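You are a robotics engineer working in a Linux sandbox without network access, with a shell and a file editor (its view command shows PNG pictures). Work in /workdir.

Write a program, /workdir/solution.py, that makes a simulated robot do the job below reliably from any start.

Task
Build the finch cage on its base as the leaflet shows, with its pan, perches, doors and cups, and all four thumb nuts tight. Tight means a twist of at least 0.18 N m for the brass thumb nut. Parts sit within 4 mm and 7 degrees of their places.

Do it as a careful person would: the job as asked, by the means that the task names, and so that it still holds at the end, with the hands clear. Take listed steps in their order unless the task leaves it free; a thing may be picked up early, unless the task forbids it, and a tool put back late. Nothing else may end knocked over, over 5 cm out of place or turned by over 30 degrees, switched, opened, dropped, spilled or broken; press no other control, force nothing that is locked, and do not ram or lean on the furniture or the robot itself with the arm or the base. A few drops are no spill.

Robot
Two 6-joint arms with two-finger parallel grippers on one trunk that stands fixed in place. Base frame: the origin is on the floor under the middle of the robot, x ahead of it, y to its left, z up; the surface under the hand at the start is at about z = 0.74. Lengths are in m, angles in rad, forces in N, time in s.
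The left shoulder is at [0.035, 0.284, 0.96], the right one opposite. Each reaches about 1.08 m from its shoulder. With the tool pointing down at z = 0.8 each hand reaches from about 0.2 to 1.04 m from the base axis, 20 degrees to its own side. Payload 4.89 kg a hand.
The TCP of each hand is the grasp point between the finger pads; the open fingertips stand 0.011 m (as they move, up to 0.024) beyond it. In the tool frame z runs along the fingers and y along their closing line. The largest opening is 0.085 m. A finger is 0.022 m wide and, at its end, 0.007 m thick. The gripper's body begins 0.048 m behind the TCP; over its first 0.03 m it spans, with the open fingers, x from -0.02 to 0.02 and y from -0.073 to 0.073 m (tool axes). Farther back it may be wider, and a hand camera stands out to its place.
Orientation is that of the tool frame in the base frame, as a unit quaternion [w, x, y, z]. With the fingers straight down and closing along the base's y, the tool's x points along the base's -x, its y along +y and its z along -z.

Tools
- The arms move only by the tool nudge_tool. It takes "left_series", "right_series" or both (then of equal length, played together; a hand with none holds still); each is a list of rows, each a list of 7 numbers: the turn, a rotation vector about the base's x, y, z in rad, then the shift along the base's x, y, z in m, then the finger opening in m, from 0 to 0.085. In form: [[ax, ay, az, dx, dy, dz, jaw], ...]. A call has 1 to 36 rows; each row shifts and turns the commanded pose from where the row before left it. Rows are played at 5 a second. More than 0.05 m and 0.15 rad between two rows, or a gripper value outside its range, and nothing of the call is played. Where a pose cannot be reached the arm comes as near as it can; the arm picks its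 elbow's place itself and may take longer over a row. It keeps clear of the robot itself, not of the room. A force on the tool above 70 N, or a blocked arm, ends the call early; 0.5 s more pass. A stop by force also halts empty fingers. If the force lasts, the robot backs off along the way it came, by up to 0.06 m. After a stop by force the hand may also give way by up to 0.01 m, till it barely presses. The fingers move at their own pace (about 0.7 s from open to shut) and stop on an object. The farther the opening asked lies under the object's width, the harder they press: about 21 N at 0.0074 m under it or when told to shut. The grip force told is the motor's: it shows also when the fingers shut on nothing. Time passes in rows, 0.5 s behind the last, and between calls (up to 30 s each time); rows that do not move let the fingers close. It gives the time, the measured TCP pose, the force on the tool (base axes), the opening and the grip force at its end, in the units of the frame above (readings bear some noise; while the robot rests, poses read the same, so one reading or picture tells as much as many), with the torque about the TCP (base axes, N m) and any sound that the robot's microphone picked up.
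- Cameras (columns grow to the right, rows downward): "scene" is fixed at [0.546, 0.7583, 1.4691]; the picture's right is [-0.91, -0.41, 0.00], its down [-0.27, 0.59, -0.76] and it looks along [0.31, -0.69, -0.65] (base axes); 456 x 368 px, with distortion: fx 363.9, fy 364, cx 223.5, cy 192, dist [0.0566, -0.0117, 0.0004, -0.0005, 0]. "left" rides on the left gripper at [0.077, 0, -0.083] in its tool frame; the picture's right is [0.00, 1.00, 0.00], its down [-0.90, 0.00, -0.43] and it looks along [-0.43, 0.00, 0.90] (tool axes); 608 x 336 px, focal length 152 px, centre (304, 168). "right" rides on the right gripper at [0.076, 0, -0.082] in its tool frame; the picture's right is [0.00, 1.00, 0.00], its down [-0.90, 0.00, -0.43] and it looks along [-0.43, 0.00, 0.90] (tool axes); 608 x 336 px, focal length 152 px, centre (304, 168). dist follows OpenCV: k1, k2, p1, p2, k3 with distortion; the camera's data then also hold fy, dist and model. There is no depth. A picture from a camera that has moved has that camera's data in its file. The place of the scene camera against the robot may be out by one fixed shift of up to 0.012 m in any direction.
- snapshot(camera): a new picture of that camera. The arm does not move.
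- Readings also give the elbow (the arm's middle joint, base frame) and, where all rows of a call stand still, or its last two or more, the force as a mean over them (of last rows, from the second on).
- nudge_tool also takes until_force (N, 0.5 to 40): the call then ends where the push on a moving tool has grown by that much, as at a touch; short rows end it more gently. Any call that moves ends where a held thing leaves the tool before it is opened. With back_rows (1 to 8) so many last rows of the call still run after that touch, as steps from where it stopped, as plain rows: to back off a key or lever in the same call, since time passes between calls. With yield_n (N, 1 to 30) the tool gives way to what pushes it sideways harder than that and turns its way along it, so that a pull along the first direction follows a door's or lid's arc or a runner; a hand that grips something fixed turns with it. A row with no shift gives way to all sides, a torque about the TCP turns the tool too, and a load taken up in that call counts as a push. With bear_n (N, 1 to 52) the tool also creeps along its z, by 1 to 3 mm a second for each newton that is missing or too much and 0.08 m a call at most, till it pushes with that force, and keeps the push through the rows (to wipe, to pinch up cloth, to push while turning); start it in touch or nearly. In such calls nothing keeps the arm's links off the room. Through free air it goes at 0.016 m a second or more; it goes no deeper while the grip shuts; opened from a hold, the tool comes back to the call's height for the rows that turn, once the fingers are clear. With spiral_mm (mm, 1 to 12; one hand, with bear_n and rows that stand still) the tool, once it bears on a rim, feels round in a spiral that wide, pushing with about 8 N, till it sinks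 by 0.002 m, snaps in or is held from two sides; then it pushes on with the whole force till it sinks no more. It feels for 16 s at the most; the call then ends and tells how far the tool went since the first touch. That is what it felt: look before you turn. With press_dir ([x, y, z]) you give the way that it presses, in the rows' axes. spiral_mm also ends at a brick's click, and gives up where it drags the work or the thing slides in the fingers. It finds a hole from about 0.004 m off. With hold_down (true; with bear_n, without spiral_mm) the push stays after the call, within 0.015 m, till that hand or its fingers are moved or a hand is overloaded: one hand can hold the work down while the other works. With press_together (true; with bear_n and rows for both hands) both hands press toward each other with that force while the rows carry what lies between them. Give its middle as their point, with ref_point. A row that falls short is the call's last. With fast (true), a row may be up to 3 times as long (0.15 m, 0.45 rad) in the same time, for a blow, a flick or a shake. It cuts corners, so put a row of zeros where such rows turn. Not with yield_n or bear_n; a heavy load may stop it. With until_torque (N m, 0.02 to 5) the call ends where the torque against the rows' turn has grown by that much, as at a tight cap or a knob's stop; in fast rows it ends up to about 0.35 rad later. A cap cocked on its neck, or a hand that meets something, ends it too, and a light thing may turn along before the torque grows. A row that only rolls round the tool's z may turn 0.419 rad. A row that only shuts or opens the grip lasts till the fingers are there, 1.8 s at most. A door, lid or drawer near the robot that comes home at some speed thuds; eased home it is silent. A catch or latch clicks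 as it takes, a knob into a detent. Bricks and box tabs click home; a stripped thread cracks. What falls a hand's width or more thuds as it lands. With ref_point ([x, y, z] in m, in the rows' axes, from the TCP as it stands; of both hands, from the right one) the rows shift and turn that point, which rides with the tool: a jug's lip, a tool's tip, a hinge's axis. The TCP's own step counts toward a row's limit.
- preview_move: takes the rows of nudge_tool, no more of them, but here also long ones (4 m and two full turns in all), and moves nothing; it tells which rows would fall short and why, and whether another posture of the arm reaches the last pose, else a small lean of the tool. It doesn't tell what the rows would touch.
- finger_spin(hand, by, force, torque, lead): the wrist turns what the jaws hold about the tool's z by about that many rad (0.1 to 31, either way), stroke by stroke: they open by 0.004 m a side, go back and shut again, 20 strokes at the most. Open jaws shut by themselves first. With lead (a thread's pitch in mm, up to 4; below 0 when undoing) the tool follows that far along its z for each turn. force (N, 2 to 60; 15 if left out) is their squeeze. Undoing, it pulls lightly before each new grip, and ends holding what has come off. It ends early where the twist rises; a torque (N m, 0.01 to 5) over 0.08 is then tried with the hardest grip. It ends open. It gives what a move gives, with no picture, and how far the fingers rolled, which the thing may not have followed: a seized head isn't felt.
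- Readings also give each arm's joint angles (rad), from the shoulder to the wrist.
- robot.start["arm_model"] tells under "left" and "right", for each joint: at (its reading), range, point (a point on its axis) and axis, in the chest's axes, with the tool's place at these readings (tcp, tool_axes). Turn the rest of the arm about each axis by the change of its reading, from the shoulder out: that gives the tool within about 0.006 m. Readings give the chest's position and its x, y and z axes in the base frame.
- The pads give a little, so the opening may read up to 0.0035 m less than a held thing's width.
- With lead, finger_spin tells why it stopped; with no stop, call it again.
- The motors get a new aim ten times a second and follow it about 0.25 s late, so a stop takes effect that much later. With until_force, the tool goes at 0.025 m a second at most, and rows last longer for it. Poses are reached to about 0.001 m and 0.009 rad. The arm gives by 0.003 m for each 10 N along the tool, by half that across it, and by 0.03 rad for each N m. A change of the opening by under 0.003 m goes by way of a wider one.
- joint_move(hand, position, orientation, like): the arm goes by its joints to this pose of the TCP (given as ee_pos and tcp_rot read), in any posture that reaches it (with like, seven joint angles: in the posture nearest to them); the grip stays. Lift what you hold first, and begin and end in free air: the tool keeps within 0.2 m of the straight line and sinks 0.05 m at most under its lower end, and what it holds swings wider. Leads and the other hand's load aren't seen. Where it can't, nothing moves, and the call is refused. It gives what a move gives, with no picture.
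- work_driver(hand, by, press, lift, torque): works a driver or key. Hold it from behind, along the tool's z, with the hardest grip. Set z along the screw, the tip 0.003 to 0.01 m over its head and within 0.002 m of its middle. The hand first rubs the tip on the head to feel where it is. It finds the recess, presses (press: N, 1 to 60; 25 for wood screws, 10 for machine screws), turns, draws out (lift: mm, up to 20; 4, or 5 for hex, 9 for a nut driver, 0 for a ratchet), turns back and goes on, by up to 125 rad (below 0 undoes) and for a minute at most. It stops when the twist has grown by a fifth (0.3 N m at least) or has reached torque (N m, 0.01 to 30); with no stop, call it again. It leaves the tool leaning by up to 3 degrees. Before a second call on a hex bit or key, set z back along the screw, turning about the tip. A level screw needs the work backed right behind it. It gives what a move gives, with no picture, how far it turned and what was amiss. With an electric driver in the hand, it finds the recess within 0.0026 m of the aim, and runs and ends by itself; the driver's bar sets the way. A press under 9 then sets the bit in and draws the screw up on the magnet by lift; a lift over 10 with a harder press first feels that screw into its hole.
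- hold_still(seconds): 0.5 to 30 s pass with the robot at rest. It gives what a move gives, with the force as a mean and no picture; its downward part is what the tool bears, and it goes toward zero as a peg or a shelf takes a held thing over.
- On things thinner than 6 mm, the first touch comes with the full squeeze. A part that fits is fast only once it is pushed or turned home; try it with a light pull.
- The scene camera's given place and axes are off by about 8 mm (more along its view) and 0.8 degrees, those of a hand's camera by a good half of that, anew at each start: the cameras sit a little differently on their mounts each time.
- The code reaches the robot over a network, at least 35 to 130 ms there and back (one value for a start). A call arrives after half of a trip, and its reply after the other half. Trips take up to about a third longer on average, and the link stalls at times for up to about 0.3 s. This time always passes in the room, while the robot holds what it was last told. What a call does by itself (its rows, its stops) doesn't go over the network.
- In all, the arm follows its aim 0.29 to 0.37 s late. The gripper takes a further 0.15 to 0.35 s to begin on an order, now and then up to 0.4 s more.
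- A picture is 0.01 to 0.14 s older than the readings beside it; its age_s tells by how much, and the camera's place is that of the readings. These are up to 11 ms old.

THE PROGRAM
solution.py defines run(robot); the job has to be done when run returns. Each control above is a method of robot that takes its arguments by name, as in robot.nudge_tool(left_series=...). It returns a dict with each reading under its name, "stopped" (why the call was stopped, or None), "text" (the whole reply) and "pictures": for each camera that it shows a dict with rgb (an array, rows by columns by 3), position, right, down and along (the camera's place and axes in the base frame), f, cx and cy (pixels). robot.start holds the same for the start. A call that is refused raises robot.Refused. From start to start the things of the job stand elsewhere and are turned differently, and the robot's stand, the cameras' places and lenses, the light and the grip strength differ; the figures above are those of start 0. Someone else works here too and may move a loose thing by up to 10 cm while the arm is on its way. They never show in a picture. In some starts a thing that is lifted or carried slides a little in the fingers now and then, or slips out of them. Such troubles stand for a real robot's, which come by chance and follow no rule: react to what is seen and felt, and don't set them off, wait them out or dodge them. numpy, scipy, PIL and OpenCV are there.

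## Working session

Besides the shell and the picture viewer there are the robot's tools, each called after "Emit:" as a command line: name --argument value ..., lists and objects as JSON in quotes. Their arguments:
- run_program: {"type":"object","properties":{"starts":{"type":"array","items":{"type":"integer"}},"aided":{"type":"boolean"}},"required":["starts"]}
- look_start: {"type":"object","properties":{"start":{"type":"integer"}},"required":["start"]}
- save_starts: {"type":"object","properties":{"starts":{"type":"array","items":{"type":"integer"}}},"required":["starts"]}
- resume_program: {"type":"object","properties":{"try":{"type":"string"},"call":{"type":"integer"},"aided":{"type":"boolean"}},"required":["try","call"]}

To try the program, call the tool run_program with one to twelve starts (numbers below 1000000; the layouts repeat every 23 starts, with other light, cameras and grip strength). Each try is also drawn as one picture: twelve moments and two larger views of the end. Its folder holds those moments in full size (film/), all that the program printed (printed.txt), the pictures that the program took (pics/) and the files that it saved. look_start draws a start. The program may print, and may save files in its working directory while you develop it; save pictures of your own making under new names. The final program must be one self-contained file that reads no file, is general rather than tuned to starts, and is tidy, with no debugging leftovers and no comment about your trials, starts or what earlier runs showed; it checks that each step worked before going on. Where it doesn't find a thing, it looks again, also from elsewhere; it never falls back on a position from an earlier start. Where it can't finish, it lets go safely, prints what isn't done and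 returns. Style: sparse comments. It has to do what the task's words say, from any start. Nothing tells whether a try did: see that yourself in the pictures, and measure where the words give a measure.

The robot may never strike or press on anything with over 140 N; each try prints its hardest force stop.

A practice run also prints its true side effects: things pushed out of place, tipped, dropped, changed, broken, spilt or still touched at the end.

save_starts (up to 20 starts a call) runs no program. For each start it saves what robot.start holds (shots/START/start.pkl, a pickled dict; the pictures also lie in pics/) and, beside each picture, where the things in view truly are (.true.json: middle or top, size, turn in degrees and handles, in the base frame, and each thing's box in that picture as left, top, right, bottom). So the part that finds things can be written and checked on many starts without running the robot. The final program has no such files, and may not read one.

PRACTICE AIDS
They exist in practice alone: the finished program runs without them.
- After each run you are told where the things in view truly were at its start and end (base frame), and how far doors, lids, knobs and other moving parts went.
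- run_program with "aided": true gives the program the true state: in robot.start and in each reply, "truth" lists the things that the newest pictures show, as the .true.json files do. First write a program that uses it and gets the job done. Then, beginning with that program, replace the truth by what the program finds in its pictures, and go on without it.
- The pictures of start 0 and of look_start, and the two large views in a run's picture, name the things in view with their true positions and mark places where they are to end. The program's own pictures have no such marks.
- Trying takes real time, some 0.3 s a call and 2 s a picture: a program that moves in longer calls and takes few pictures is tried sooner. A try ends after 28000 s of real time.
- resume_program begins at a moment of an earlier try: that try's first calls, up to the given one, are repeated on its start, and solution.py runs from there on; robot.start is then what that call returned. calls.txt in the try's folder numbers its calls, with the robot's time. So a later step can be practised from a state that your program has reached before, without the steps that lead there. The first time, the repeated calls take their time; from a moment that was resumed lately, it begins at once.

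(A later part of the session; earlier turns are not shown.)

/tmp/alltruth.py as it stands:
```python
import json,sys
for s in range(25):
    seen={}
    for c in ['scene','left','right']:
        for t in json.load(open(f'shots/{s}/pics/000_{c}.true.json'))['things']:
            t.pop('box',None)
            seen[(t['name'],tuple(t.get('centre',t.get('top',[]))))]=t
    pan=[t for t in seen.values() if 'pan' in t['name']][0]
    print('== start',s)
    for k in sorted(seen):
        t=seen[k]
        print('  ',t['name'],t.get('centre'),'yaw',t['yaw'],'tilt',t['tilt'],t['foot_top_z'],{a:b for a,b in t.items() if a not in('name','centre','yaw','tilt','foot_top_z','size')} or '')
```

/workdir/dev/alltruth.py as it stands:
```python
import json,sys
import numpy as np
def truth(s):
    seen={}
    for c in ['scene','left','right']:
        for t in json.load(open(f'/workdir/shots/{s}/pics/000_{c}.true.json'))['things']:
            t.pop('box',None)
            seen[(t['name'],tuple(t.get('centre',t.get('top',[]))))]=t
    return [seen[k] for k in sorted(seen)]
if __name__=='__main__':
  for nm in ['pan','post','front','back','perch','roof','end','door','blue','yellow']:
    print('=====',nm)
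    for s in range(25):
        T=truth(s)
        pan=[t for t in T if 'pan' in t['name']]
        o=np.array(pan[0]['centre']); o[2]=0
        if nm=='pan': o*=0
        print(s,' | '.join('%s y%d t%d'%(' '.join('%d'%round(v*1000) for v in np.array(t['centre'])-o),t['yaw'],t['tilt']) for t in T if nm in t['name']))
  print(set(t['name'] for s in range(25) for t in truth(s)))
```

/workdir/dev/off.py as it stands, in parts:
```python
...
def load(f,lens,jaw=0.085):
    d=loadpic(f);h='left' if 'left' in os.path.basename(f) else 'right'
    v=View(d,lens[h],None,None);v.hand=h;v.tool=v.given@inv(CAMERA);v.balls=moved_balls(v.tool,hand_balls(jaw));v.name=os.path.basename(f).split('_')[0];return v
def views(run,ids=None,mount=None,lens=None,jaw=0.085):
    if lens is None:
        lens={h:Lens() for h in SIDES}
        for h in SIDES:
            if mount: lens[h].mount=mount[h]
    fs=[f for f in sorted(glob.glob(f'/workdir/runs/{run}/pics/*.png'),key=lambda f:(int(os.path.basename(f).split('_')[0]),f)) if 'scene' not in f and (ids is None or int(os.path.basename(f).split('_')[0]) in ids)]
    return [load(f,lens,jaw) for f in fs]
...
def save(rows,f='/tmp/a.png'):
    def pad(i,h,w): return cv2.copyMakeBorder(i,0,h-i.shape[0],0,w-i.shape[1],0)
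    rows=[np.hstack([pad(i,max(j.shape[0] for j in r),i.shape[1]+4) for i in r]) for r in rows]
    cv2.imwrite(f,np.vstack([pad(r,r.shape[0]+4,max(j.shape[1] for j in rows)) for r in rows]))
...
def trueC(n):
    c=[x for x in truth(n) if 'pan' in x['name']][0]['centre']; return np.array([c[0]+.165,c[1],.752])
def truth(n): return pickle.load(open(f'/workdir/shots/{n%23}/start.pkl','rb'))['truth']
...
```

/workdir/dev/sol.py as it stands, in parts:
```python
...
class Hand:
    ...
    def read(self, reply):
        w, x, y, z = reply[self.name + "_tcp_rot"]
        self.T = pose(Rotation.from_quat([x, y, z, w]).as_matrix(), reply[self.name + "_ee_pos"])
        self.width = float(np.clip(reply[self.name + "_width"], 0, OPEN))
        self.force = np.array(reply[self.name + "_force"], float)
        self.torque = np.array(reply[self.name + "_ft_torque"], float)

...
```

```bash
cd /workdir; cat src/45_find.py src/50_rig.py; cat dev/off.py dev/tfind.py dev/ed.py dev/build.py
```

```text
# ---------------------------------------------------------------- finding

BOARD_HEIGHT = 0.752


def calibrate(views, cage, trust, reaches):
    """Fits the base's pose and the cameras' mounts together; trust scales how far they may move."""
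    lenses = list(dict.fromkeys(view.lens for view in views))
    sights = []
    for view in views:
        marks, k = shown(view, FIXTURE, cage), 6 + 6 * lenses.index(view.lens)
        if len(marks):
            sights.append((view, lambda x, marks=marks, k=k, lead=inv(view.T) @ cage: (
                marks, inv(twist(x[k:k + 6])) @ lead @ twist(x[:6]))))
    slack = np.r_[8, 8, 4, 0.02, 0.02, 1, [4, 4, 8, 0.6, 0.6, 0.6] * len(lenses)]
    x, _ = align(sights, trust * slack * np.tile(np.repeat([MM, DEG], 3), 1 + len(lenses)), reaches)
    for lens, change in zip(lenses, x[6:].reshape(-1, 6)):
        lens.mount = lens.mount @ twist(change)
    return cage @ twist(x[:6])


def find_base(views, random):
    """The rough pose of the cage's frame and how well the pictures bear it out."""
    x, y, yaw = grid(np.arange(0.65, 1.1, 0.01), np.arange(-0.3, 0.3, 0.01), np.arange(-24, 25, 3)).T
    poses = shift(np.c_[x, y, np.full(len(x), BOARD_HEIGHT)]) @ rot(Z, yaw)
    poses, scores = climb(views, thinned(FIXTURE.marks, 150), poses, (5, 5, 1, 0, 0, 1), random, (8, 4, 4), 30)
    return poses[0], scores[0]


def learn_board_colour(views, cage):
    points = carry(cage, grid(range(-230, 90, 20), range(-420, 430, 20), [0]) * MM)
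    for lens in {view.lens for view in views}:
        tones = [v.sample(v.tones, v.project(points)[None])[0, v.sees(points)] for v in views if v.lens is lens]
        lens.board = np.median(np.vstack(tones), 0)


def ground(cage, xy, height):
    """The points so many mm over the board, or over the table beside it."""
    on_board = (abs(xy) < (0.245, 0.44)).all(1)
    return carry(cage, np.c_[xy, (height + np.where(on_board, 0, TABLE)) * MM])


def best_views(views, point, size, solids, count):
    """The pictures that show most of a thing of this size at this point, from near by."""
    probes = point + np.vstack([0 * Z, 0.7 * size * np.array([X, Y, -X, -Y])]) + 0.005 * Z
    worth = np.array([v.sees(probes, solids).mean() ** 2 / max(norm(at(v.T) - point), 0.15) for v in views])
    return [views[k] for k in np.argsort(-worth)[:count] if worth[k] > 0.5]


def seeds(views, kind, cage, placed, near=None):
    """Spots in the cage's frame that are worth a search, likeliest first, and the search's half width."""
    xs, ys = np.arange(-0.28, 0.33, 0.004), np.arange(-0.66, 0.62, 0.004)
    xy = grid(xs, ys)
    allowed = np.ones(len(xy), bool) if near is None else norm(xy - carry(inv(cage), near[None])[0, :2]) < 0.16
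    if kind.cue is None:
        tiles = (grid(range(len(xs)), range(len(ys))) % 25 == 12).all(1)
        return xy[tiles & allowed], 0.05
    height, width = (12 if kind.size > 0.11 else 35, 25) if kind.cue == "mesh" else (kind.rests[0][1], 3)
    points = ground(cage, xy, height)
    allowed &= Solids(placed).gaps(np.c_[points, np.zeros(len(xy))], 0.01) > 0
    votes = (vote(views, kind.cue, points) * allowed).reshape(len(xs), -1)
    width = 8 if kind.rests is CUP_RESTS else width
    votes = cv2.blur(votes ** (3 if kind.cue == "mesh" else 1), (width, width)).ravel()
    found = []
    while len(found) < 14 and votes.max() > 0.06:
        found.append(xy[votes.argmax()])
        votes[norm(xy - found[-1]) < 0.015 + 0.3 * kind.size] = 0
    return found, 0.003 + 0.4 * kind.size


def hue(views, kind, T):
    """How well the coloured bits of a part show their colour."""
    if not len(kind.shape.spots):
        return np.ones(T.shape[:-2])
    return vote(views, kind.cue, carry(T, kind.shape.spots)).mean(-1)


def credit(views, kind, T, placed, frame=still):
    """How far the pictures bear out a part at this pose, from 0 to 1."""
    groups = [agreement(views, kind.shape.only(g), T, placed, frame) for g in np.unique(kind.shape.marks[:, 15])]
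    colour = max([hue([view], kind, frame(view) @ T) for view in views], default=0)
    return (groups[0] + sum(groups)) / (1 + len(groups)) * min(1, colour / 0.4)


def true_to_type(views, kind, T, placed, frame=still):
    """Of the poses with the same outline, the one whose telltale features the pictures show."""
    if len(kind.lookalikes) == 1:
        return T
    telltale = kind.shape.only(TELLTALE)
    return max(T @ kind.lookalikes, key=lambda U: agreement(views, telltale, U, placed, frame)
               + np.mean([hue([view], kind, frame(view) @ U) for view in views]))


def settle(views, kind, T, placed, slack=3, frame=still):
    """Fits a roughly known pose. Gives the pose and how well it agrees with the pictures."""
    free, pivot = slack * kind.play, T @ kind.middle
    if frame is still:
        free[2:5] *= kind.wobble
        pivot = shift(at(pivot))
    elif kind.round_about is not None:
        free[3:] *= 1.001 - kind.round_about
    if slack > 1.5:
        T = refine(views, kind.shape.only(OUTLINE), T, free, (2 * slack, slack + 1, 2), placed, frame, pivot)
    T = refine(views, kind.shape, T, free, (2, 1.5), placed, frame, pivot)
    return T, credit(views, kind, T, placed, frame)


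def close_in(views, kind, poses, random, keep):
    def judge(poses, cell):
        return likeness(views, kind.outline, poses, cell) + 0.5 * hue(views, kind, poses)

    cells = (8, 4, 4, 2, 2) if kind.size > 0.08 else (4, 4, 2, 2) if kind.size > 0.03 else (2, 2)
    jitter = 0.7 * cells[0] * kind.play
    jitter[2:5] *= kind.wobble
    return climb(judge, poses, kind.middle, jitter, random, cells, keep)


def weigh(views, kind, T, placed):
    T = true_to_type(views, kind, settle(views, kind, T, placed, 1.6)[0], placed)
    T, score = settle(views, kind, T, placed, 1)
    return score, T


def search(views, kind, cage, placed, random, near=None, effort=1):
    """Poses at which the pictures may show a part of this kind, with their scores, best first."""
    spots, spread = seeds(views, kind, cage, placed, near)
    solids, rough = Solids(placed), []
    for xy in spots:
        chosen = best_views(views, ground(cage, xy[None], kind.rests[0][1])[0], kind.size, solids, 5)
        if len(chosen) > 1:
            poses = kind.resting(cage, xy + random.uniform(-spread, spread, (int(effort * 1e5 * spread), 2)), random)
            poses, scores = close_in(chosen[:4], kind, poses, random, effort * (48 if kind.wobble == 1 else 24))
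            rough += [(score, T, chosen) for T, score in zip(poses, scores)]
    found = []
    for _, T, chosen in sorted(rough, key=lambda r: -r[0]):
        rivals = sum(norm(kind.centre(T) - kind.centre(U)) < 0.02 for _, U in found)
        if len(found) < 6 + 3 * KIT[kind] and rivals < 2:
            if (solids.gaps(moved_balls(T, kind.balls), 0.001) < -0.004).mean() < 0.1:
                found.append(weigh(chosen, kind, T, placed))
    distinct = []
    for score, T in sorted(found, key=lambda r: -r[0]):
        if all(norm(kind.centre(T) - kind.centre(U)) > 0.012 + 0.25 * kind.size for _, U in distinct):
            distinct.append((score, T))
    return distinct


# ---------------------------------------------------------------- moving

OPEN = 0.085
ROW_STEP, ROW_SWING = 0.046, 0.14
REST = shift((0.58, 0.36, 1.08)) @ leaning(15)


class Trouble(Exception):
    pass


class Hand:
    def __init__(self, name):
        self.name, self.side = name, SIDES[name]
        self.rest = mirrored(REST, self.side)
        self.jaw, self.mount, self.camera = OPEN, np.eye(4), CAMERA
        self.held = self.grip = self.other = None

    def read(self, reply):
        w, x, y, z = reply[self.name + "_tcp_rot"]
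        self.T = pose(Rotation.from_quat([x, y, z, w]).as_matrix(), reply[self.name + "_ee_pos"])
        self.width = float(np.clip(reply[self.name + "_width"], 0, OPEN))
        self.force = np.array(reply[self.name + "_force"], float)
        self.torque = np.array(reply[self.name + "_ft_torque"], float)

    def balls(self, T=None, width=None, load=True):
        T = self.T if T is None else T
        balls = [moved_balls(T, hand_balls(self.width if width is None else width)), arm_balls(self.side, T)]
        if load and self.held:
            balls.append(moved_balls(T @ self.grip, self.held.kind.balls))
        return np.concatenate(balls, -2)

    def reaches(self, T, spare=0.004):
        q, left, _ = solve_arm(self.side, T)
        return (left > spare) & ((q > JOINT_LOW) & (q < JOINT_HIGH)).all(-1)


def ball_gaps(balls, others, limit=0.05):
    """For each set of balls, its distance to another set, counted up to limit."""
    flat = balls.reshape(-1, 4)
    gaps = np.full(len(flat), limit)
    for group in np.array_split(others, max(1, len(others) // 24)):
        middle = group[:, :3].mean(0)
        size = (norm(group[:, :3] - middle) + group[:, 3]).max()
        near = np.flatnonzero(norm(flat[:, :3] - middle) - flat[:, 3] < size + limit)
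        if len(near):
            dist = (cdist(flat[near, :3], group[:, :3]) - group[:, 3]).min(1) - flat[near, 3]
            gaps[near] = np.minimum(gaps[near], dist)
    return gaps.reshape(balls.shape[:-1]).min(-1)


def paced(path, step=ROW_STEP, swing=ROW_SWING):
    """Picks rows from a finely divided path, starting and ending gently."""
    dist, angle = apart(path[:-1], path[1:])
    progress = np.r_[0, np.cumsum(np.maximum(dist / step, angle / swing))]
    n = int(np.ceil(progress[-1] + 1))
    speed = np.minimum(1, 0.5 + np.minimum(np.arange(n), np.arange(n)[::-1]))
    rows = []
    for i in np.interp(np.cumsum(speed) / speed.sum() * progress[-1], progress, np.arange(len(path))):
        k = min(int(i), len(path) - 2)
        A, B = path[k], path[k + 1]
        rows.append(pose((turn((i - k) * rotvec(B @ inv(A))) @ A)[:3, :3], at(A) + (i - k) * (at(B) - at(A))))
    return np.array(rows)


class Rig:
    """The two arms and their cameras among the things that they have to keep clear of."""

    def __init__(self, robot):
        self.robot = robot
        self.left, self.right = self.hands = Hand("left"), Hand("right")
        self.left.other, self.right.other = self.right, self.left
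        self.cage = None
        self.parts = []
        self.random = np.random.default_rng(0)
        for hand in self.hands:
            hand.read(robot.start)

    def placed(self, without=()):
        if self.cage is None:
            return []
        skip = [*without, self.left.held, self.right.held]
        return [(FIXTURE.boxes, self.cage), (LEAFLET.boxes, self.cage @ LEAFLET_POSE)] + [
            (p.kind.shape.boxes, p.T) for p in self.parts if p.T is not None and p not in skip]

    def play(self, paths, jaws=None, **options):
        """Takes each hand through its poses, one a row. Returns why it stopped early, if it did."""
        n = max(len(path) for path in paths.values())
        series = {}
        for hand, path in paths.items():
            path = np.array([hand.T, *path] + [path[-1]] * (n - len(path)))
            opening = np.broadcast_to(hand.jaw if jaws is None else jaws[hand], n)
            series[hand.name + "_series"] = np.c_[rotvec(path[1:] @ inv(path[:-1])), np.diff(at(path), axis=0), opening]
            hand.jaw = float(opening[-1])
        for rows in np.array_split(np.arange(n), -(-n // 36)):
            reply = self.robot.nudge_tool(**{k: v[rows].tolist() for k, v in series.items()}, **options)
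            for hand in self.hands:
                hand.read(reply)
            if reply["stopped"]:
                return str(reply["stopped"])
        return None

    def snap(self, hand):
        picture = self.robot.snapshot(camera=hand.name)["pictures"][hand.name]
        balls = np.vstack([h.balls(load=False) for h in self.hands])
        return View(picture, hand.name, hand.mount, hand.T, balls)
# offline helpers
import build,json,glob,os,sys,time,pickle
from sol import *
cv2.setNumThreads(1)
np.set_printoptions(precision=2,suppress=True,linewidth=200)
def loadpic(f):
    d=json.load(open(f[:-4]+'.json'));d['rgb']=cv2.imread(f)[...,::-1].copy();return d
def load(f,lens,jaw=0.085):
    d=loadpic(f);h='left' if 'left' in os.path.basename(f) else 'right'
    v=View(d,lens[h],None,None);v.hand=h;v.tool=v.given@inv(CAMERA);v.balls=moved_balls(v.tool,hand_balls(jaw));v.name=os.path.basename(f).split('_')[0];return v
def views(run,ids=None,mount=None,lens=None,jaw=0.085):
    if lens is None:
        lens={h:Lens() for h in SIDES}
        for h in SIDES:
            if mount: lens[h].mount=mount[h]
    fs=[f for f in sorted(glob.glob(f'/workdir/runs/{run}/pics/*.png'),key=lambda f:(int(os.path.basename(f).split('_')[0]),f)) if 'scene' not in f and (ids is None or int(os.path.basename(f).split('_')[0]) in ids)]
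    return [load(f,lens,jaw) for f in fs]
def draw(v,items,s=3,placed=(),crop=None,gain=1,pad=15):
    im=cv2.resize(v.rgb[...,::-1],None,fx=s,fy=s,interpolation=cv2.INTER_CUBIC);U=[]
    if gain!=1: im=(255*(im/255.)**(1/gain)).astype(np.uint8)
    for k,(sh,T) in enumerate(items):
        m=shown(v,sh,T,placed)
        if not len(m):continue
        uv=trace(v,m,inv(v.T)@T)[0];U.append(uv)
        for u in uv: cv2.circle(im,tuple(((u+.5)*s*4-2).round().astype(int).tolist()),4,[(0,255,0),(255,0,255),(255,255,0)][k%3],-1,cv2.LINE_AA,2)
    if crop=='auto':
        if not U: return im[:10,:10]
        U=np.vstack(U);crop=[*np.maximum(U.min(0)-pad,0),*(U.max(0)+pad)]
    if crop is not None: x0,y0,x1,y1=[int(c*s) for c in crop];im=im[y0:y1,x0:x1]
    im=im[::-1,::-1].copy();cv2.putText(im,str(getattr(v,'name','')),(3,14),0,0.5,(0,255,255),1);return im
def save(rows,f='/tmp/a.png'):
    def pad(i,h,w): return cv2.copyMakeBorder(i,0,h-i.shape[0],0,w-i.shape[1],0)
    rows=[np.hstack([pad(i,max(j.shape[0] for j in r),i.shape[1]+4) for i in r]) for r in rows]
    cv2.imwrite(f,np.vstack([pad(r,r.shape[0]+4,max(j.shape[1] for j in rows)) for r in rows]))
def flow(ims,f='/tmp/a.png',W=1850):
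    rows=[[]]
    for i in ims:
        if rows[-1] and sum(j.shape[1] for j in rows[-1])+i.shape[1]>W: rows.append([])
        rows[-1].append(i)
    save(rows,f)
def rect(v,T,r1,r2,s=5,g=10,gain=1,ax=(X,Y)):
    a,b=np.meshgrid(np.arange(r1[0],r1[1],1/s),np.arange(r2[1],r2[0],-1/s))
    uv=v.project(carry(T,(a[...,None]*ax[0]+b[...,None]*ax[1])*MM)).astype(np.float32);im=cv2.remap(v.rgb[...,::-1],uv[...,0],uv[...,1],cv2.INTER_CUBIC)
    im=(255*(im/255.)**(1/gain)).astype(np.uint8)
    for x in range(int(np.ceil(r1[0]/g))*g,r1[1],g):
        U=int((x-r1[0])*s)
        if x%(2*g)==0 or s*g>45:cv2.putText(im,str(x),(U-10,12),0,0.4,(0,255,0),1)
        for y in range(int(np.ceil(r2[0]/g))*g,r2[1],g):
            V=int((r2[1]-y)*s);cv2.drawMarker(im,(U,V),(0,255,0),cv2.MARKER_CROSS,4);cv2.putText(im,str(y),(0,V+4),0,0.4,(0,255,0),1)
    return im
def trueC(n):
    c=[x for x in truth(n) if 'pan' in x['name']][0]['centre']; return np.array([c[0]+.165,c[1],.752])
def truth(n): return pickle.load(open(f'/workdir/shots/{n%23}/start.pkl','rb'))['truth']
def prep(run,n=None):
    V=views(run)[:n]; f=f'/tmp/cal_{run}.pkl'
    if os.path.exists(f):
        C,M=pickle.load(open(f,'rb'))
        for v in V: v.lens.mount=M[v.hand]
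    else:
        C,s=find_base(V[:4],np.random.default_rng(0)); C=calibrate(V[:4],C,1,(8,6,4,3,2)); C=calibrate(V,C,.6,(5,3,2)); C=calibrate(V,C,.3,(2,1.5))
        pickle.dump((C,{v.hand:v.lens.mount for v in V}),open(f,'wb'))
    learn_board_colour(V,C); return V,C
import sys; sys.path.insert(0,'/workdir/dev')
from off import *
np.set_printoptions(precision=0)
for run in sys.argv[1:]:
    V,C=prep(run); placed=[(FIXTURE.boxes,C),(LEAFLET.boxes,C@LEAFLET_POSE)]; rng=np.random.default_rng(0)
    print(run)
    for kind,n in KIT.items():
        t=time.time(); F=search(V,kind,C,placed,rng)
        print(' ',kind.name,f'{time.time()-t:.1f}s',*[f"{s:.2f}{(kind.centre(inv(C)@T)*1e3).round().astype(int).tolist()}t{np.arccos(min(1,T[2,2]))/DEG:.0f}".replace(' ','') for s,T in F[:n+2]])
        placed+=[(kind.shape.boxes,T) for s,T in F[:n] if s>.5]
import glob
def ed(n,*pairs):
    f=glob.glob(f'/workdir/src/{n}_*.py')[0]; s=open(f).read()
    for p in pairs:
        if len(p)==2:
            assert s.count(p[0])>=1,('missing',p[0][:60]); assert s.count(p[0])==1,('many',p[0][:60]); s=s.replace(p[0],p[1])
        else:
            a=s.index(p[0]); b=s.index(p[1],a+1) if p[1] else len(s); s=s[:a]+p[2]+s[b:]
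    open(f,'w').write(s)
import glob,sys,os
os.environ.setdefault('OMP_NUM_THREADS','1');os.environ.setdefault('OPENBLAS_NUM_THREADS','1')
src=''.join(open(f).read() for f in sorted(glob.glob('/workdir/src/[0-9]*.py')))
if src!=open('/workdir/dev/sol.py').read():
    open(f'/workdir/dev/sol.{os.getpid()}','w').write(src); os.replace(f'/workdir/dev/sol.{os.getpid()}','/workdir/dev/sol.py')
```

```bash
cd /workdir; cat dev/kit.py; cat solution.py | head -60; cat dev/lg; python3 dev/alltruth.py | head -40; ls runs/007_start1 runs/007_start1/film
```

```text
# scripted-test helpers (development only)
import sys; sys.path.insert(0,'/workdir/dev')
from sol0 import *
np.set_printoptions(precision=1,suppress=True,linewidth=200)
class K(Rig):
    def __init__(s,robot,C):
        super().__init__(robot); s.C=C; s.f=open('log.txt','w'); s.n=0
        for h in s.hands: h.jaw=h.width if robot.start[h.name+'_gripper_force']<3 else 0
    def call(s,name,h,tag='',**kw):
        s.n+=1
        try: rep=getattr(s.robot,name)(**kw)
        except s.robot.Refused as e: s.log('REFUSED',e); raise
        for k in s.hands: k.read(rep)
        extra=[l for l in rep['text'].split('\n') if not any(l.startswith(p) for p in ('left_','right_','chest','time_s','left joints','right joints'))]
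        s.log(s.n,f"{rep['time_s']}s",h.name[0],tag,at(inv(s.C)@h.T)*1e3,'e',(at(h.T)-at(s.goal))*1e3,rotvec(h.T@inv(s.goal))*1e3,'F',h.force,'M',h.torque*100,f"w={h.width*1e3:.1f}/{rep[h.name+'_gripper_force']}",*[e[:150].replace('the force on the tool changed by as much as was asked; the commanded pose now lies on the row','F')[:170] for e in extra])
        return rep
    def log(s,*a): print(*a,file=s.f,flush=True)
    def rows(s,h,path,tag='',jaw=None,**kw):
        if jaw is not None: h.jaw=jaw*MM
        path=np.array([h.T,*path]); s.goal=path[-1]
        if not h.reaches(path,0.001).all(): s.log('UNREACH',solve_arm(h.side,path)[1].min())
        R=np.c_[rotvec(path[1:]@inv(path[:-1])),np.diff(at(path),axis=0),np.full(len(path)-1,h.jaw)]
        for r in np.array_split(R,-(-len(R)//36)):
            rep=s.call('nudge_tool',h,tag,**{h.name+'_series':r.tolist()},**kw)
            if rep['stopped']: break
        return rep
    def go(s,h,T,tag='go',**kw):
        T=s.C@T
        return s.rows(h,paced(tool_pose(h.side,np.linspace(solve_arm(h.side,h.T)[0],solve_arm(h.side,T)[0],30))),tag,**kw)
    def line(s,h,T,tag='line',step=30,swing=.12,**kw):
        return s.rows(h,between(h.T,s.C@T,step*MM,swing),tag,**kw)
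    def here(s,h): return inv(s.C)@h.T
    def by(s,h,x,y,z,tag='by',**kw): return s.line(h,mm(x,y,z)@s.here(h),tag,**kw)
    def grip(s,h,w): return s.rows(h,[h.T],'jaw',jaw=w)
    def pic(s,*hs):
        for h in hs or s.hands: s.n+=1; s.robot.snapshot(camera=h.name)
    def look(s,h,eye,target,**kw):
        d=unit(np.array(target,float)-eye); T=mm(*eye)@leaning(np.arccos(-d[2])/DEG-10,np.arctan2(d[1],d[0])/DEG)@shift(-at(CAMERA)); s.go(h,T,'look',**kw)
def tip(x,y,z,*a,w=20): return mm(x,y,z)@leaning(*a)@shift(-fingertip(w*MM)*Z)
import sys; sys.path.insert(0,'/workdir/dev')
from kit import *
def run(robot):
    k=K(robot,mm(860,-50,752)); L,R=k.hands
    def truth(h):
        k.n+=1; rep=robot.snapshot(camera=h.name); rep=rep if 'truth' in rep else k.grip(h,h.jaw/MM); k.log([t for t in rep.get('truth',[]) if 'nut' in t['name']])
    def g(hd,lean=40): return mm(0,0,1.2)@leaning(lean,hd)@mm(-11,0,-fingertip(.026)/MM)
    z=at(k.here(L)@inv(g(20)))[2]/MM
    def arc(a,b,z0,z1,d): 
        n=int(np.ceil(abs(a-b)/d)); return [k.C@mm(65,100,z0+(z1-z0)*t)@g(a+(b-a)*t) for t in np.arange(1,n+1)/n]
    for i in range(28):
        d,opt=[(8,{}),(14,dict(fast=True)),(22,dict(fast=True))][0 if i<2 or i>16 else i%3]
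        rep=k.rows(L,arc(20,-80,z,z-.28,d),f'turn{d}',until_torque=.2,**opt); z-=.28
        hd=np.arctan2(L.T[1,2],L.T[0,2])/DEG
        k.grip(L,36); k.rows(L,arc(min(hd,19),20,z,z,22),'go',fast=True); k.grip(L,0); z=max(z,182)
    k.grip(L,36); k.by(L,0,0,20); truth(L)
#!/bin/bash
sed 's/  */ /g; s/\[ /[/g; s/ \]/]/g' $(ls -d /workdir/runs/* | tail -1)/log.txt | grep -v " go \| look "
===== pan
0 745 0 763 y-90 t0
1 695 100 763 y-90 t0
2 695 -50 763 y-90 t0
3 745 -50 763 y-90 t0
4 695 -100 763 y-90 t0
5 695 0 763 y-90 t0
6 745 -50 763 y-90 t0
7 695 -50 763 y-90 t0
8 695 50 763 y-90 t0
9 695 100 763 y-90 t0
10 695 -100 763 y-90 t0
11 695 0 763 y-90 t0
12 695 -50 763 y-90 t0
13 745 0 763 y-90 t0
14 695 100 763 y-90 t0
15 695 50 763 y-90 t0
16 695 -100 763 y-90 t0
17 695 50 763 y-90 t0
18 695 100 763 y-90 t0
19 745 -50 763 y-90 t0
20 745 0 763 y-90 t0
21 695 100 763 y-90 t0
22 695 0 763 y-90 t0
23 745 0 763 y-90 t0
24 695 100 763 y-90 t0
===== post
0 170 -287 824 y-90 t0 | 170 -225 824 y-90 t0 | 170 225 824 y-90 t0 | 170 287 824 y-90 t0
1 170 -287 824 y-90 t0 | 170 -225 824 y-90 t0 | 170 225 824 y-90 t0 | 170 287 824 y-90 t0
2 170 -287 824 y-90 t0 | 170 -225 824 y-90 t0 | 170 225 824 y-90 t0 | 170 287 824 y-90 t0
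3 170 -287 824 y-90 t0 | 170 -225 824 y-90 t0 | 170 225 824 y-90 t0 | 170 287 824 y-90 t0
4 170 -287 824 y-90 t0 | 170 -225 824 y-90 t0 | 170 225 824 y-90 t0 | 170 287 824 y-90 t0
5 170 -287 824 y-90 t0 | 170 -225 824 y-90 t0 | 170 225 824 y-90 t0 | 170 287 824 y-90 t0
6 170 -287 824 y-90 t0 | 170 -225 824 y-90 t0 | 170 225 824 y-90 t0 | 170 287 824 y-90 t0
7 170 -287 824 y-90 t0 | 170 -225 824 y-90 t0 | 170 225 824 y-90 t0 | 170 287 824 y-90 t0
8 170 -287 824 y-90 t0 | 170 -225 824 y-90 t0 | 170 225 824 y-90 t0 | 170 287 824 y-90 t0
9 170 -287 824 y-90 t0 | 170 -225 824 y-90 t0 | 170 225 824 y-90 t0 | 170 287 824 y-90 t0
10 170 -287 824 y-90 t0 | 170 -225 824 y-90 t0 | 170 225 824 y-90 t0 | 170 287 824 y-90 t0
11 170 -287 824 y-90 t0 | 170 -225 824 y-90 t0 | 170 225 824 y-90 t0 | 170 287 824 y-90 t0
12 170 -287 824 y-90 t0 | 170 -225 824 y-90 t0 | 170 225 824 y-90 t0 | 170 287 824 y-90 t0
runs/007_start1:
calls.txt
film
film.png
pics
printed.txt
solution.py

runs/007_start1/film:
00_0s.png
01_0s.png
02_7s.png
03_7s.png
04_7s.png
05_14s.png
06_14s.png
07_20s.png
08_20s.png
09_20s.png
10_23s.png
11_23s.pngException ignored on flushing sys.stdout:
BrokenPipeError: [Errno 32] Broken pipe
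```

View /workdir/start0/pics/000_scene.png

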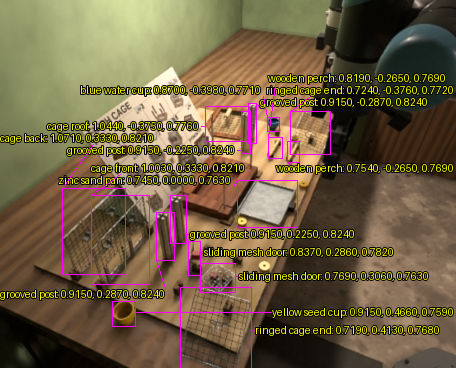

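```bash
cd /workdir/dev; cat alltruth.py; python3 -c "
from off import *
print(truth(0)[0]); print(truth(0)[8])
for n in range(23):
    C=trueC(n); out=[]
    for key in ('end','door','cup','roof'):
        out.append(key+' '+' '.join(t['name'][0]+str(((np.array(t['centre'])-C)*1e3).round().astype(int).tolist()).replace(' ','')+'y%dt%d'%(t.get('yaw_deg',t.get('turn_deg',0)),t.get('tilt_deg',0)) for t in truth(n) if key in t['name'].split()))
    print(n,(C[:2]*1e3).round().astype(int),*out)
V=views('007_start1'); save([[v.rgb[::-1,::-1,::-1] for v in V[i:i+3]] for i in (2,5,8,11)])
"
```

```text
import json,sys
import numpy as np
def truth(s):
    seen={}
    for c in ['scene','left','right']:
        for t in json.load(open(f'/workdir/shots/{s}/pics/000_{c}.true.json'))['things']:
            t.pop('box',None)
            seen[(t['name'],tuple(t.get('centre',t.get('top',[]))))]=t
    return [seen[k] for k in sorted(seen)]
if __name__=='__main__':
  for nm in ['pan','post','front','back','perch','roof','end','door','blue','yellow']:
    print('=====',nm)
    for s in range(25):
        T=truth(s)
        pan=[t for t in T if 'pan' in t['name']]
        o=np.array(pan[0]['centre']); o[2]=0
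        if nm=='pan': o*=0
        print(s,' | '.join('%s y%d t%d'%(' '.join('%d'%round(v*1000) for v in np.array(t['centre'])-o),t['yaw'],t['tilt']) for t in T if nm in t['name']))
  print(set(t['name'] for s in range(25) for t in truth(s)))Traceback (most recent call last):
  File "<string>", line 3, in <module>
    print(truth(0)[0]); print(truth(0)[8])
          ~~~~~^^^
  File "/workdir/dev/off.py", line 53, in truth
    def truth(n): return pickle.load(open(f'/workdir/shots/{n%23}/start.pkl','rb'))['truth']
                         ~~~~~~~~~~~~~~~~~~~~~~~~~~~~~~~~~~~~~~~~~~~~~~~~~~~~~~~~~~^^^^^^^^^
KeyError: 'truth'
```

View /tmp/a.png

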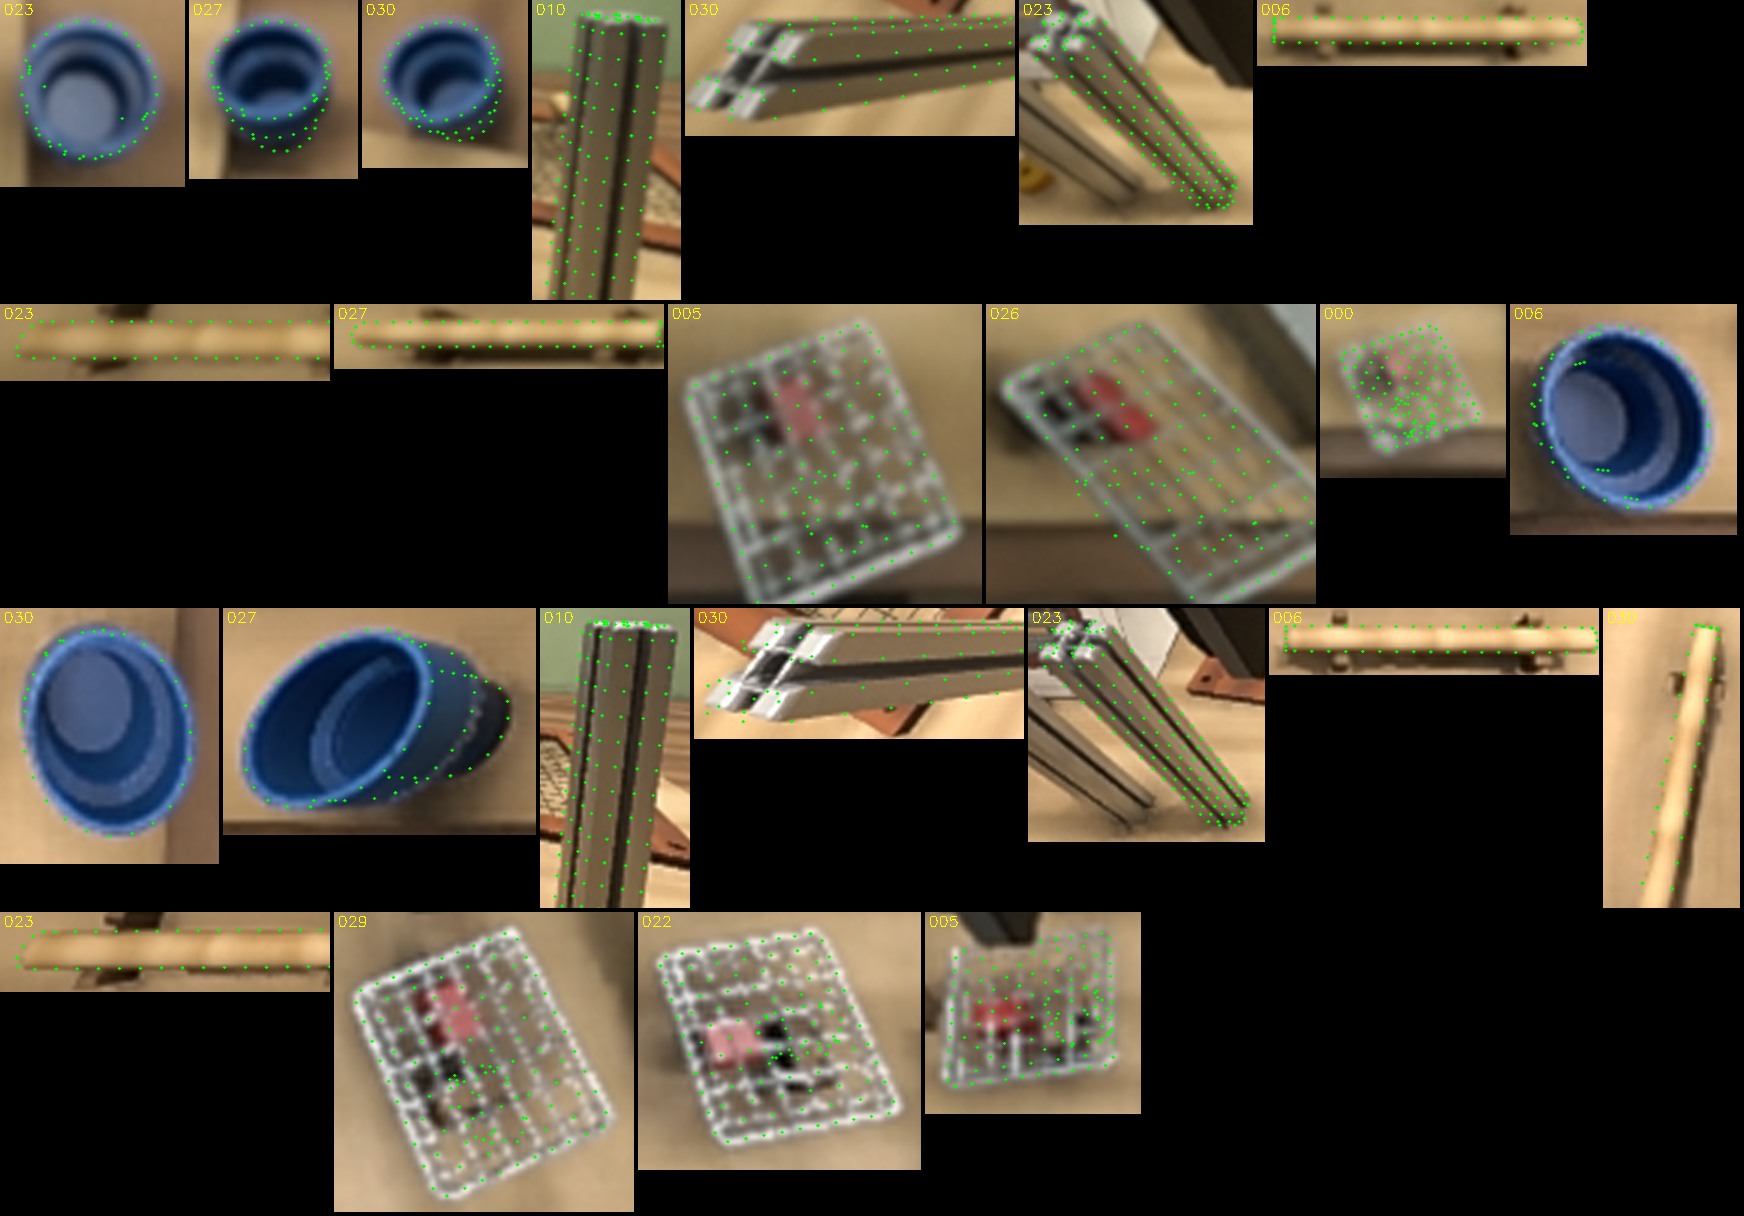

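```bash
cd /workdir/dev; python3 - <<'E'
s=open('off.py').read()
s=s.replace("def truth(n): return pickle.load(open(f'/workdir/shots/{n%23}/start.pkl','rb'))['truth']","def truth(n):\n    import alltruth; return alltruth.truth(n%23)")
open('off.py','w').write(s)
E
python3 -c "
from off import *
print(truth(0)[0]); print(truth(0)[8])
for n in range(23):
    C=trueC(n); out=[]
    for key in ('end','door','cup','roof'):
        out.append(key[0].upper()+' '+' '.join(str(((np.array(t['centre'])-C)*1e3).round().astype(int).tolist()).replace(' ','')[1:-1]+'t%d'%(t['tilt']) for t in truth(n) if key in t['name'].split()))
    print(n,*(C[:2]*1e3).round().astype(int),*out)
V=views('007_start1'); save([[v.rgb[::-1,::-1,::-1] for v in V[i:i+3]] for i in (2,5,8,11)])
"
```

```text
{'name': 'blue water cup', 'centre': [0.87, -0.398, 0.771], 'size': [0.044, 0.044, 0.038], 'yaw': -101.0, 'tilt': 0, 'foot_top_z': [0.752, 0.79]}
{'name': 'ringed cage end', 'centre': [0.719, 0.413, 0.768], 'size': [0.118, 0.049, 0.138], 'yaw': 6.0, 'tilt': 50, 'foot_top_z': [0.704, 0.831]}
0 910 0 E -191,413,16t50 -186,-376,20t68 D -141,306,11t91 -73,286,30t3 C -40,-398,19t0 5,466,7t0 R 134,-375,24t0
1 860 100 E -152,-400,20t67 -100,470,8t64 D -218,255,11t90 -33,321,11t90 C 3,-478,7t73 220,338,19t0 R 174,-408,24t0
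2 860 -50 E -130,392,68t3 -82,-518,6t58 D -127,254,11t90 -81,439,5t42 C 15,-165,19t0 211,331,19t0 R 202,-390,24t0
3 910 -50 E -180,-427,24t83 -126,377,18t58 D -172,269,11t90 -40,466,-1t90 C -114,-394,19t0 38,470,7t0 R 160,-345,24t0
4 860 -100 E -196,441,16t50 -140,-449,8t66 D -75,309,11t91 10,441,-1t90 C -219,-289,19t0 -68,429,19t0 R 202,-325,24t0
5 860 0 E -193,243,18t58 -107,-389,22t72 D -12,162,8t60 19,400,11t90 C -137,-144,19t0 -105,473,7t0 R 148,-377,24t0
6 910 -50 E -144,-443,8t66 -104,269,20t68 D -235,254,11t90 -47,277,11t90 C -209,-272,19t0 28,362,19t0 R 158,-423,24t0
7 860 -50 E -154,401,21t68 -144,-480,6t58 D -120,218,11t91 -35,325,11t90 C 14,-412,19t0 -31,487,7t73 R 179,-413,24t0
8 860 50 E -157,376,21t70 16,-516,6t58 D -226,250,11t90 -211,320,8t60 C -33,-352,19t0 224,362,19t0 R 217,-332,24t0
9 860 100 E -181,336,18t58 -137,-487,11t90 D 28,388,11t90 74,476,-4t60 C 49,-468,8t71 -73,192,19t0 R 214,-381,24t0
10 860 -100 E -186,-474,6t58 -92,397,20t66 D -230,296,11t90 55,283,11t90 C -206,-268,19t0 25,457,7t0 R 178,-363,24t0
11 860 0 E -163,-432,16t50 -54,420,24t83 D -219,152,11t90 -202,302,11t90 C -6,-435,19t0 22,381,19t0 R 181,-360,24t0
12 860 -50 E -110,-416,18t58 -87,382,20t67 D -219,259,11t90 -81,269,11t90 C 36,-417,19t0 -9,163,19t0 R 220,-355,24t0
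13 910 0 E -199,-441,22t90 -156,355,18t58 D -200,124,11t90 -69,197,10t81 C 18,-435,19t0 -109,456,7t0 R 195,-372,24t0
14 860 100 E -164,383,18t58 -118,-488,6t58 D -236,259,11t90 -168,203,11t90 C 14,-461,7t0 229,287,19t0 R 153,-408,24t0
15 860 50 E -191,207,20t68 -134,-513,6t58 D -128,209,11t90 -51,211,8t60 C 3,-469,7t0 -5,430,19t0 R 202,-376,24t0
16 860 -100 E -201,428,16t50 -132,-521,6t58 D -117,192,11t90 -56,304,8t60 C -228,-172,19t0 -27,439,19t0 R 204,-313,24t0
17 860 50 E -200,316,18t58 -1,-468,29t49 D -156,431,11t90 -105,170,11t90 C -1,-477,7t0 239,337,19t0 R 181,-389,24t0
18 860 100 E -184,-441,16t50 -92,366,21t71 D -186,337,10t56 -80,165,8t60 C -27,-424,19t0 -241,319,19t0 R 194,-362,24t0
19 910 -50 E -119,396,16t50 -50,-484,6t58 D -198,258,11t90 -81,157,11t90 C 16,-158,19t0 1,472,7t73 R 204,-351,24t0
20 910 0 E -147,-456,16t50 -34,410,18t58 D -46,265,11t90 30,184,11t90 C -233,-321,19t0 -202,436,19t0 R 159,-327,24t0
21 860 100 E -107,483,6t58 -89,-472,8t65 D -222,236,11t90 -7,372,8t60 C -18,-390,19t0 -184,330,19t0 R 145,-382,24t0
22 860 0 E -177,-439,10t77 -115,521,6t58 D -228,157,11t90 -42,240,8t60 C -64,-460,7t0 -237,301,19t0 R 192,-368,24t0
```

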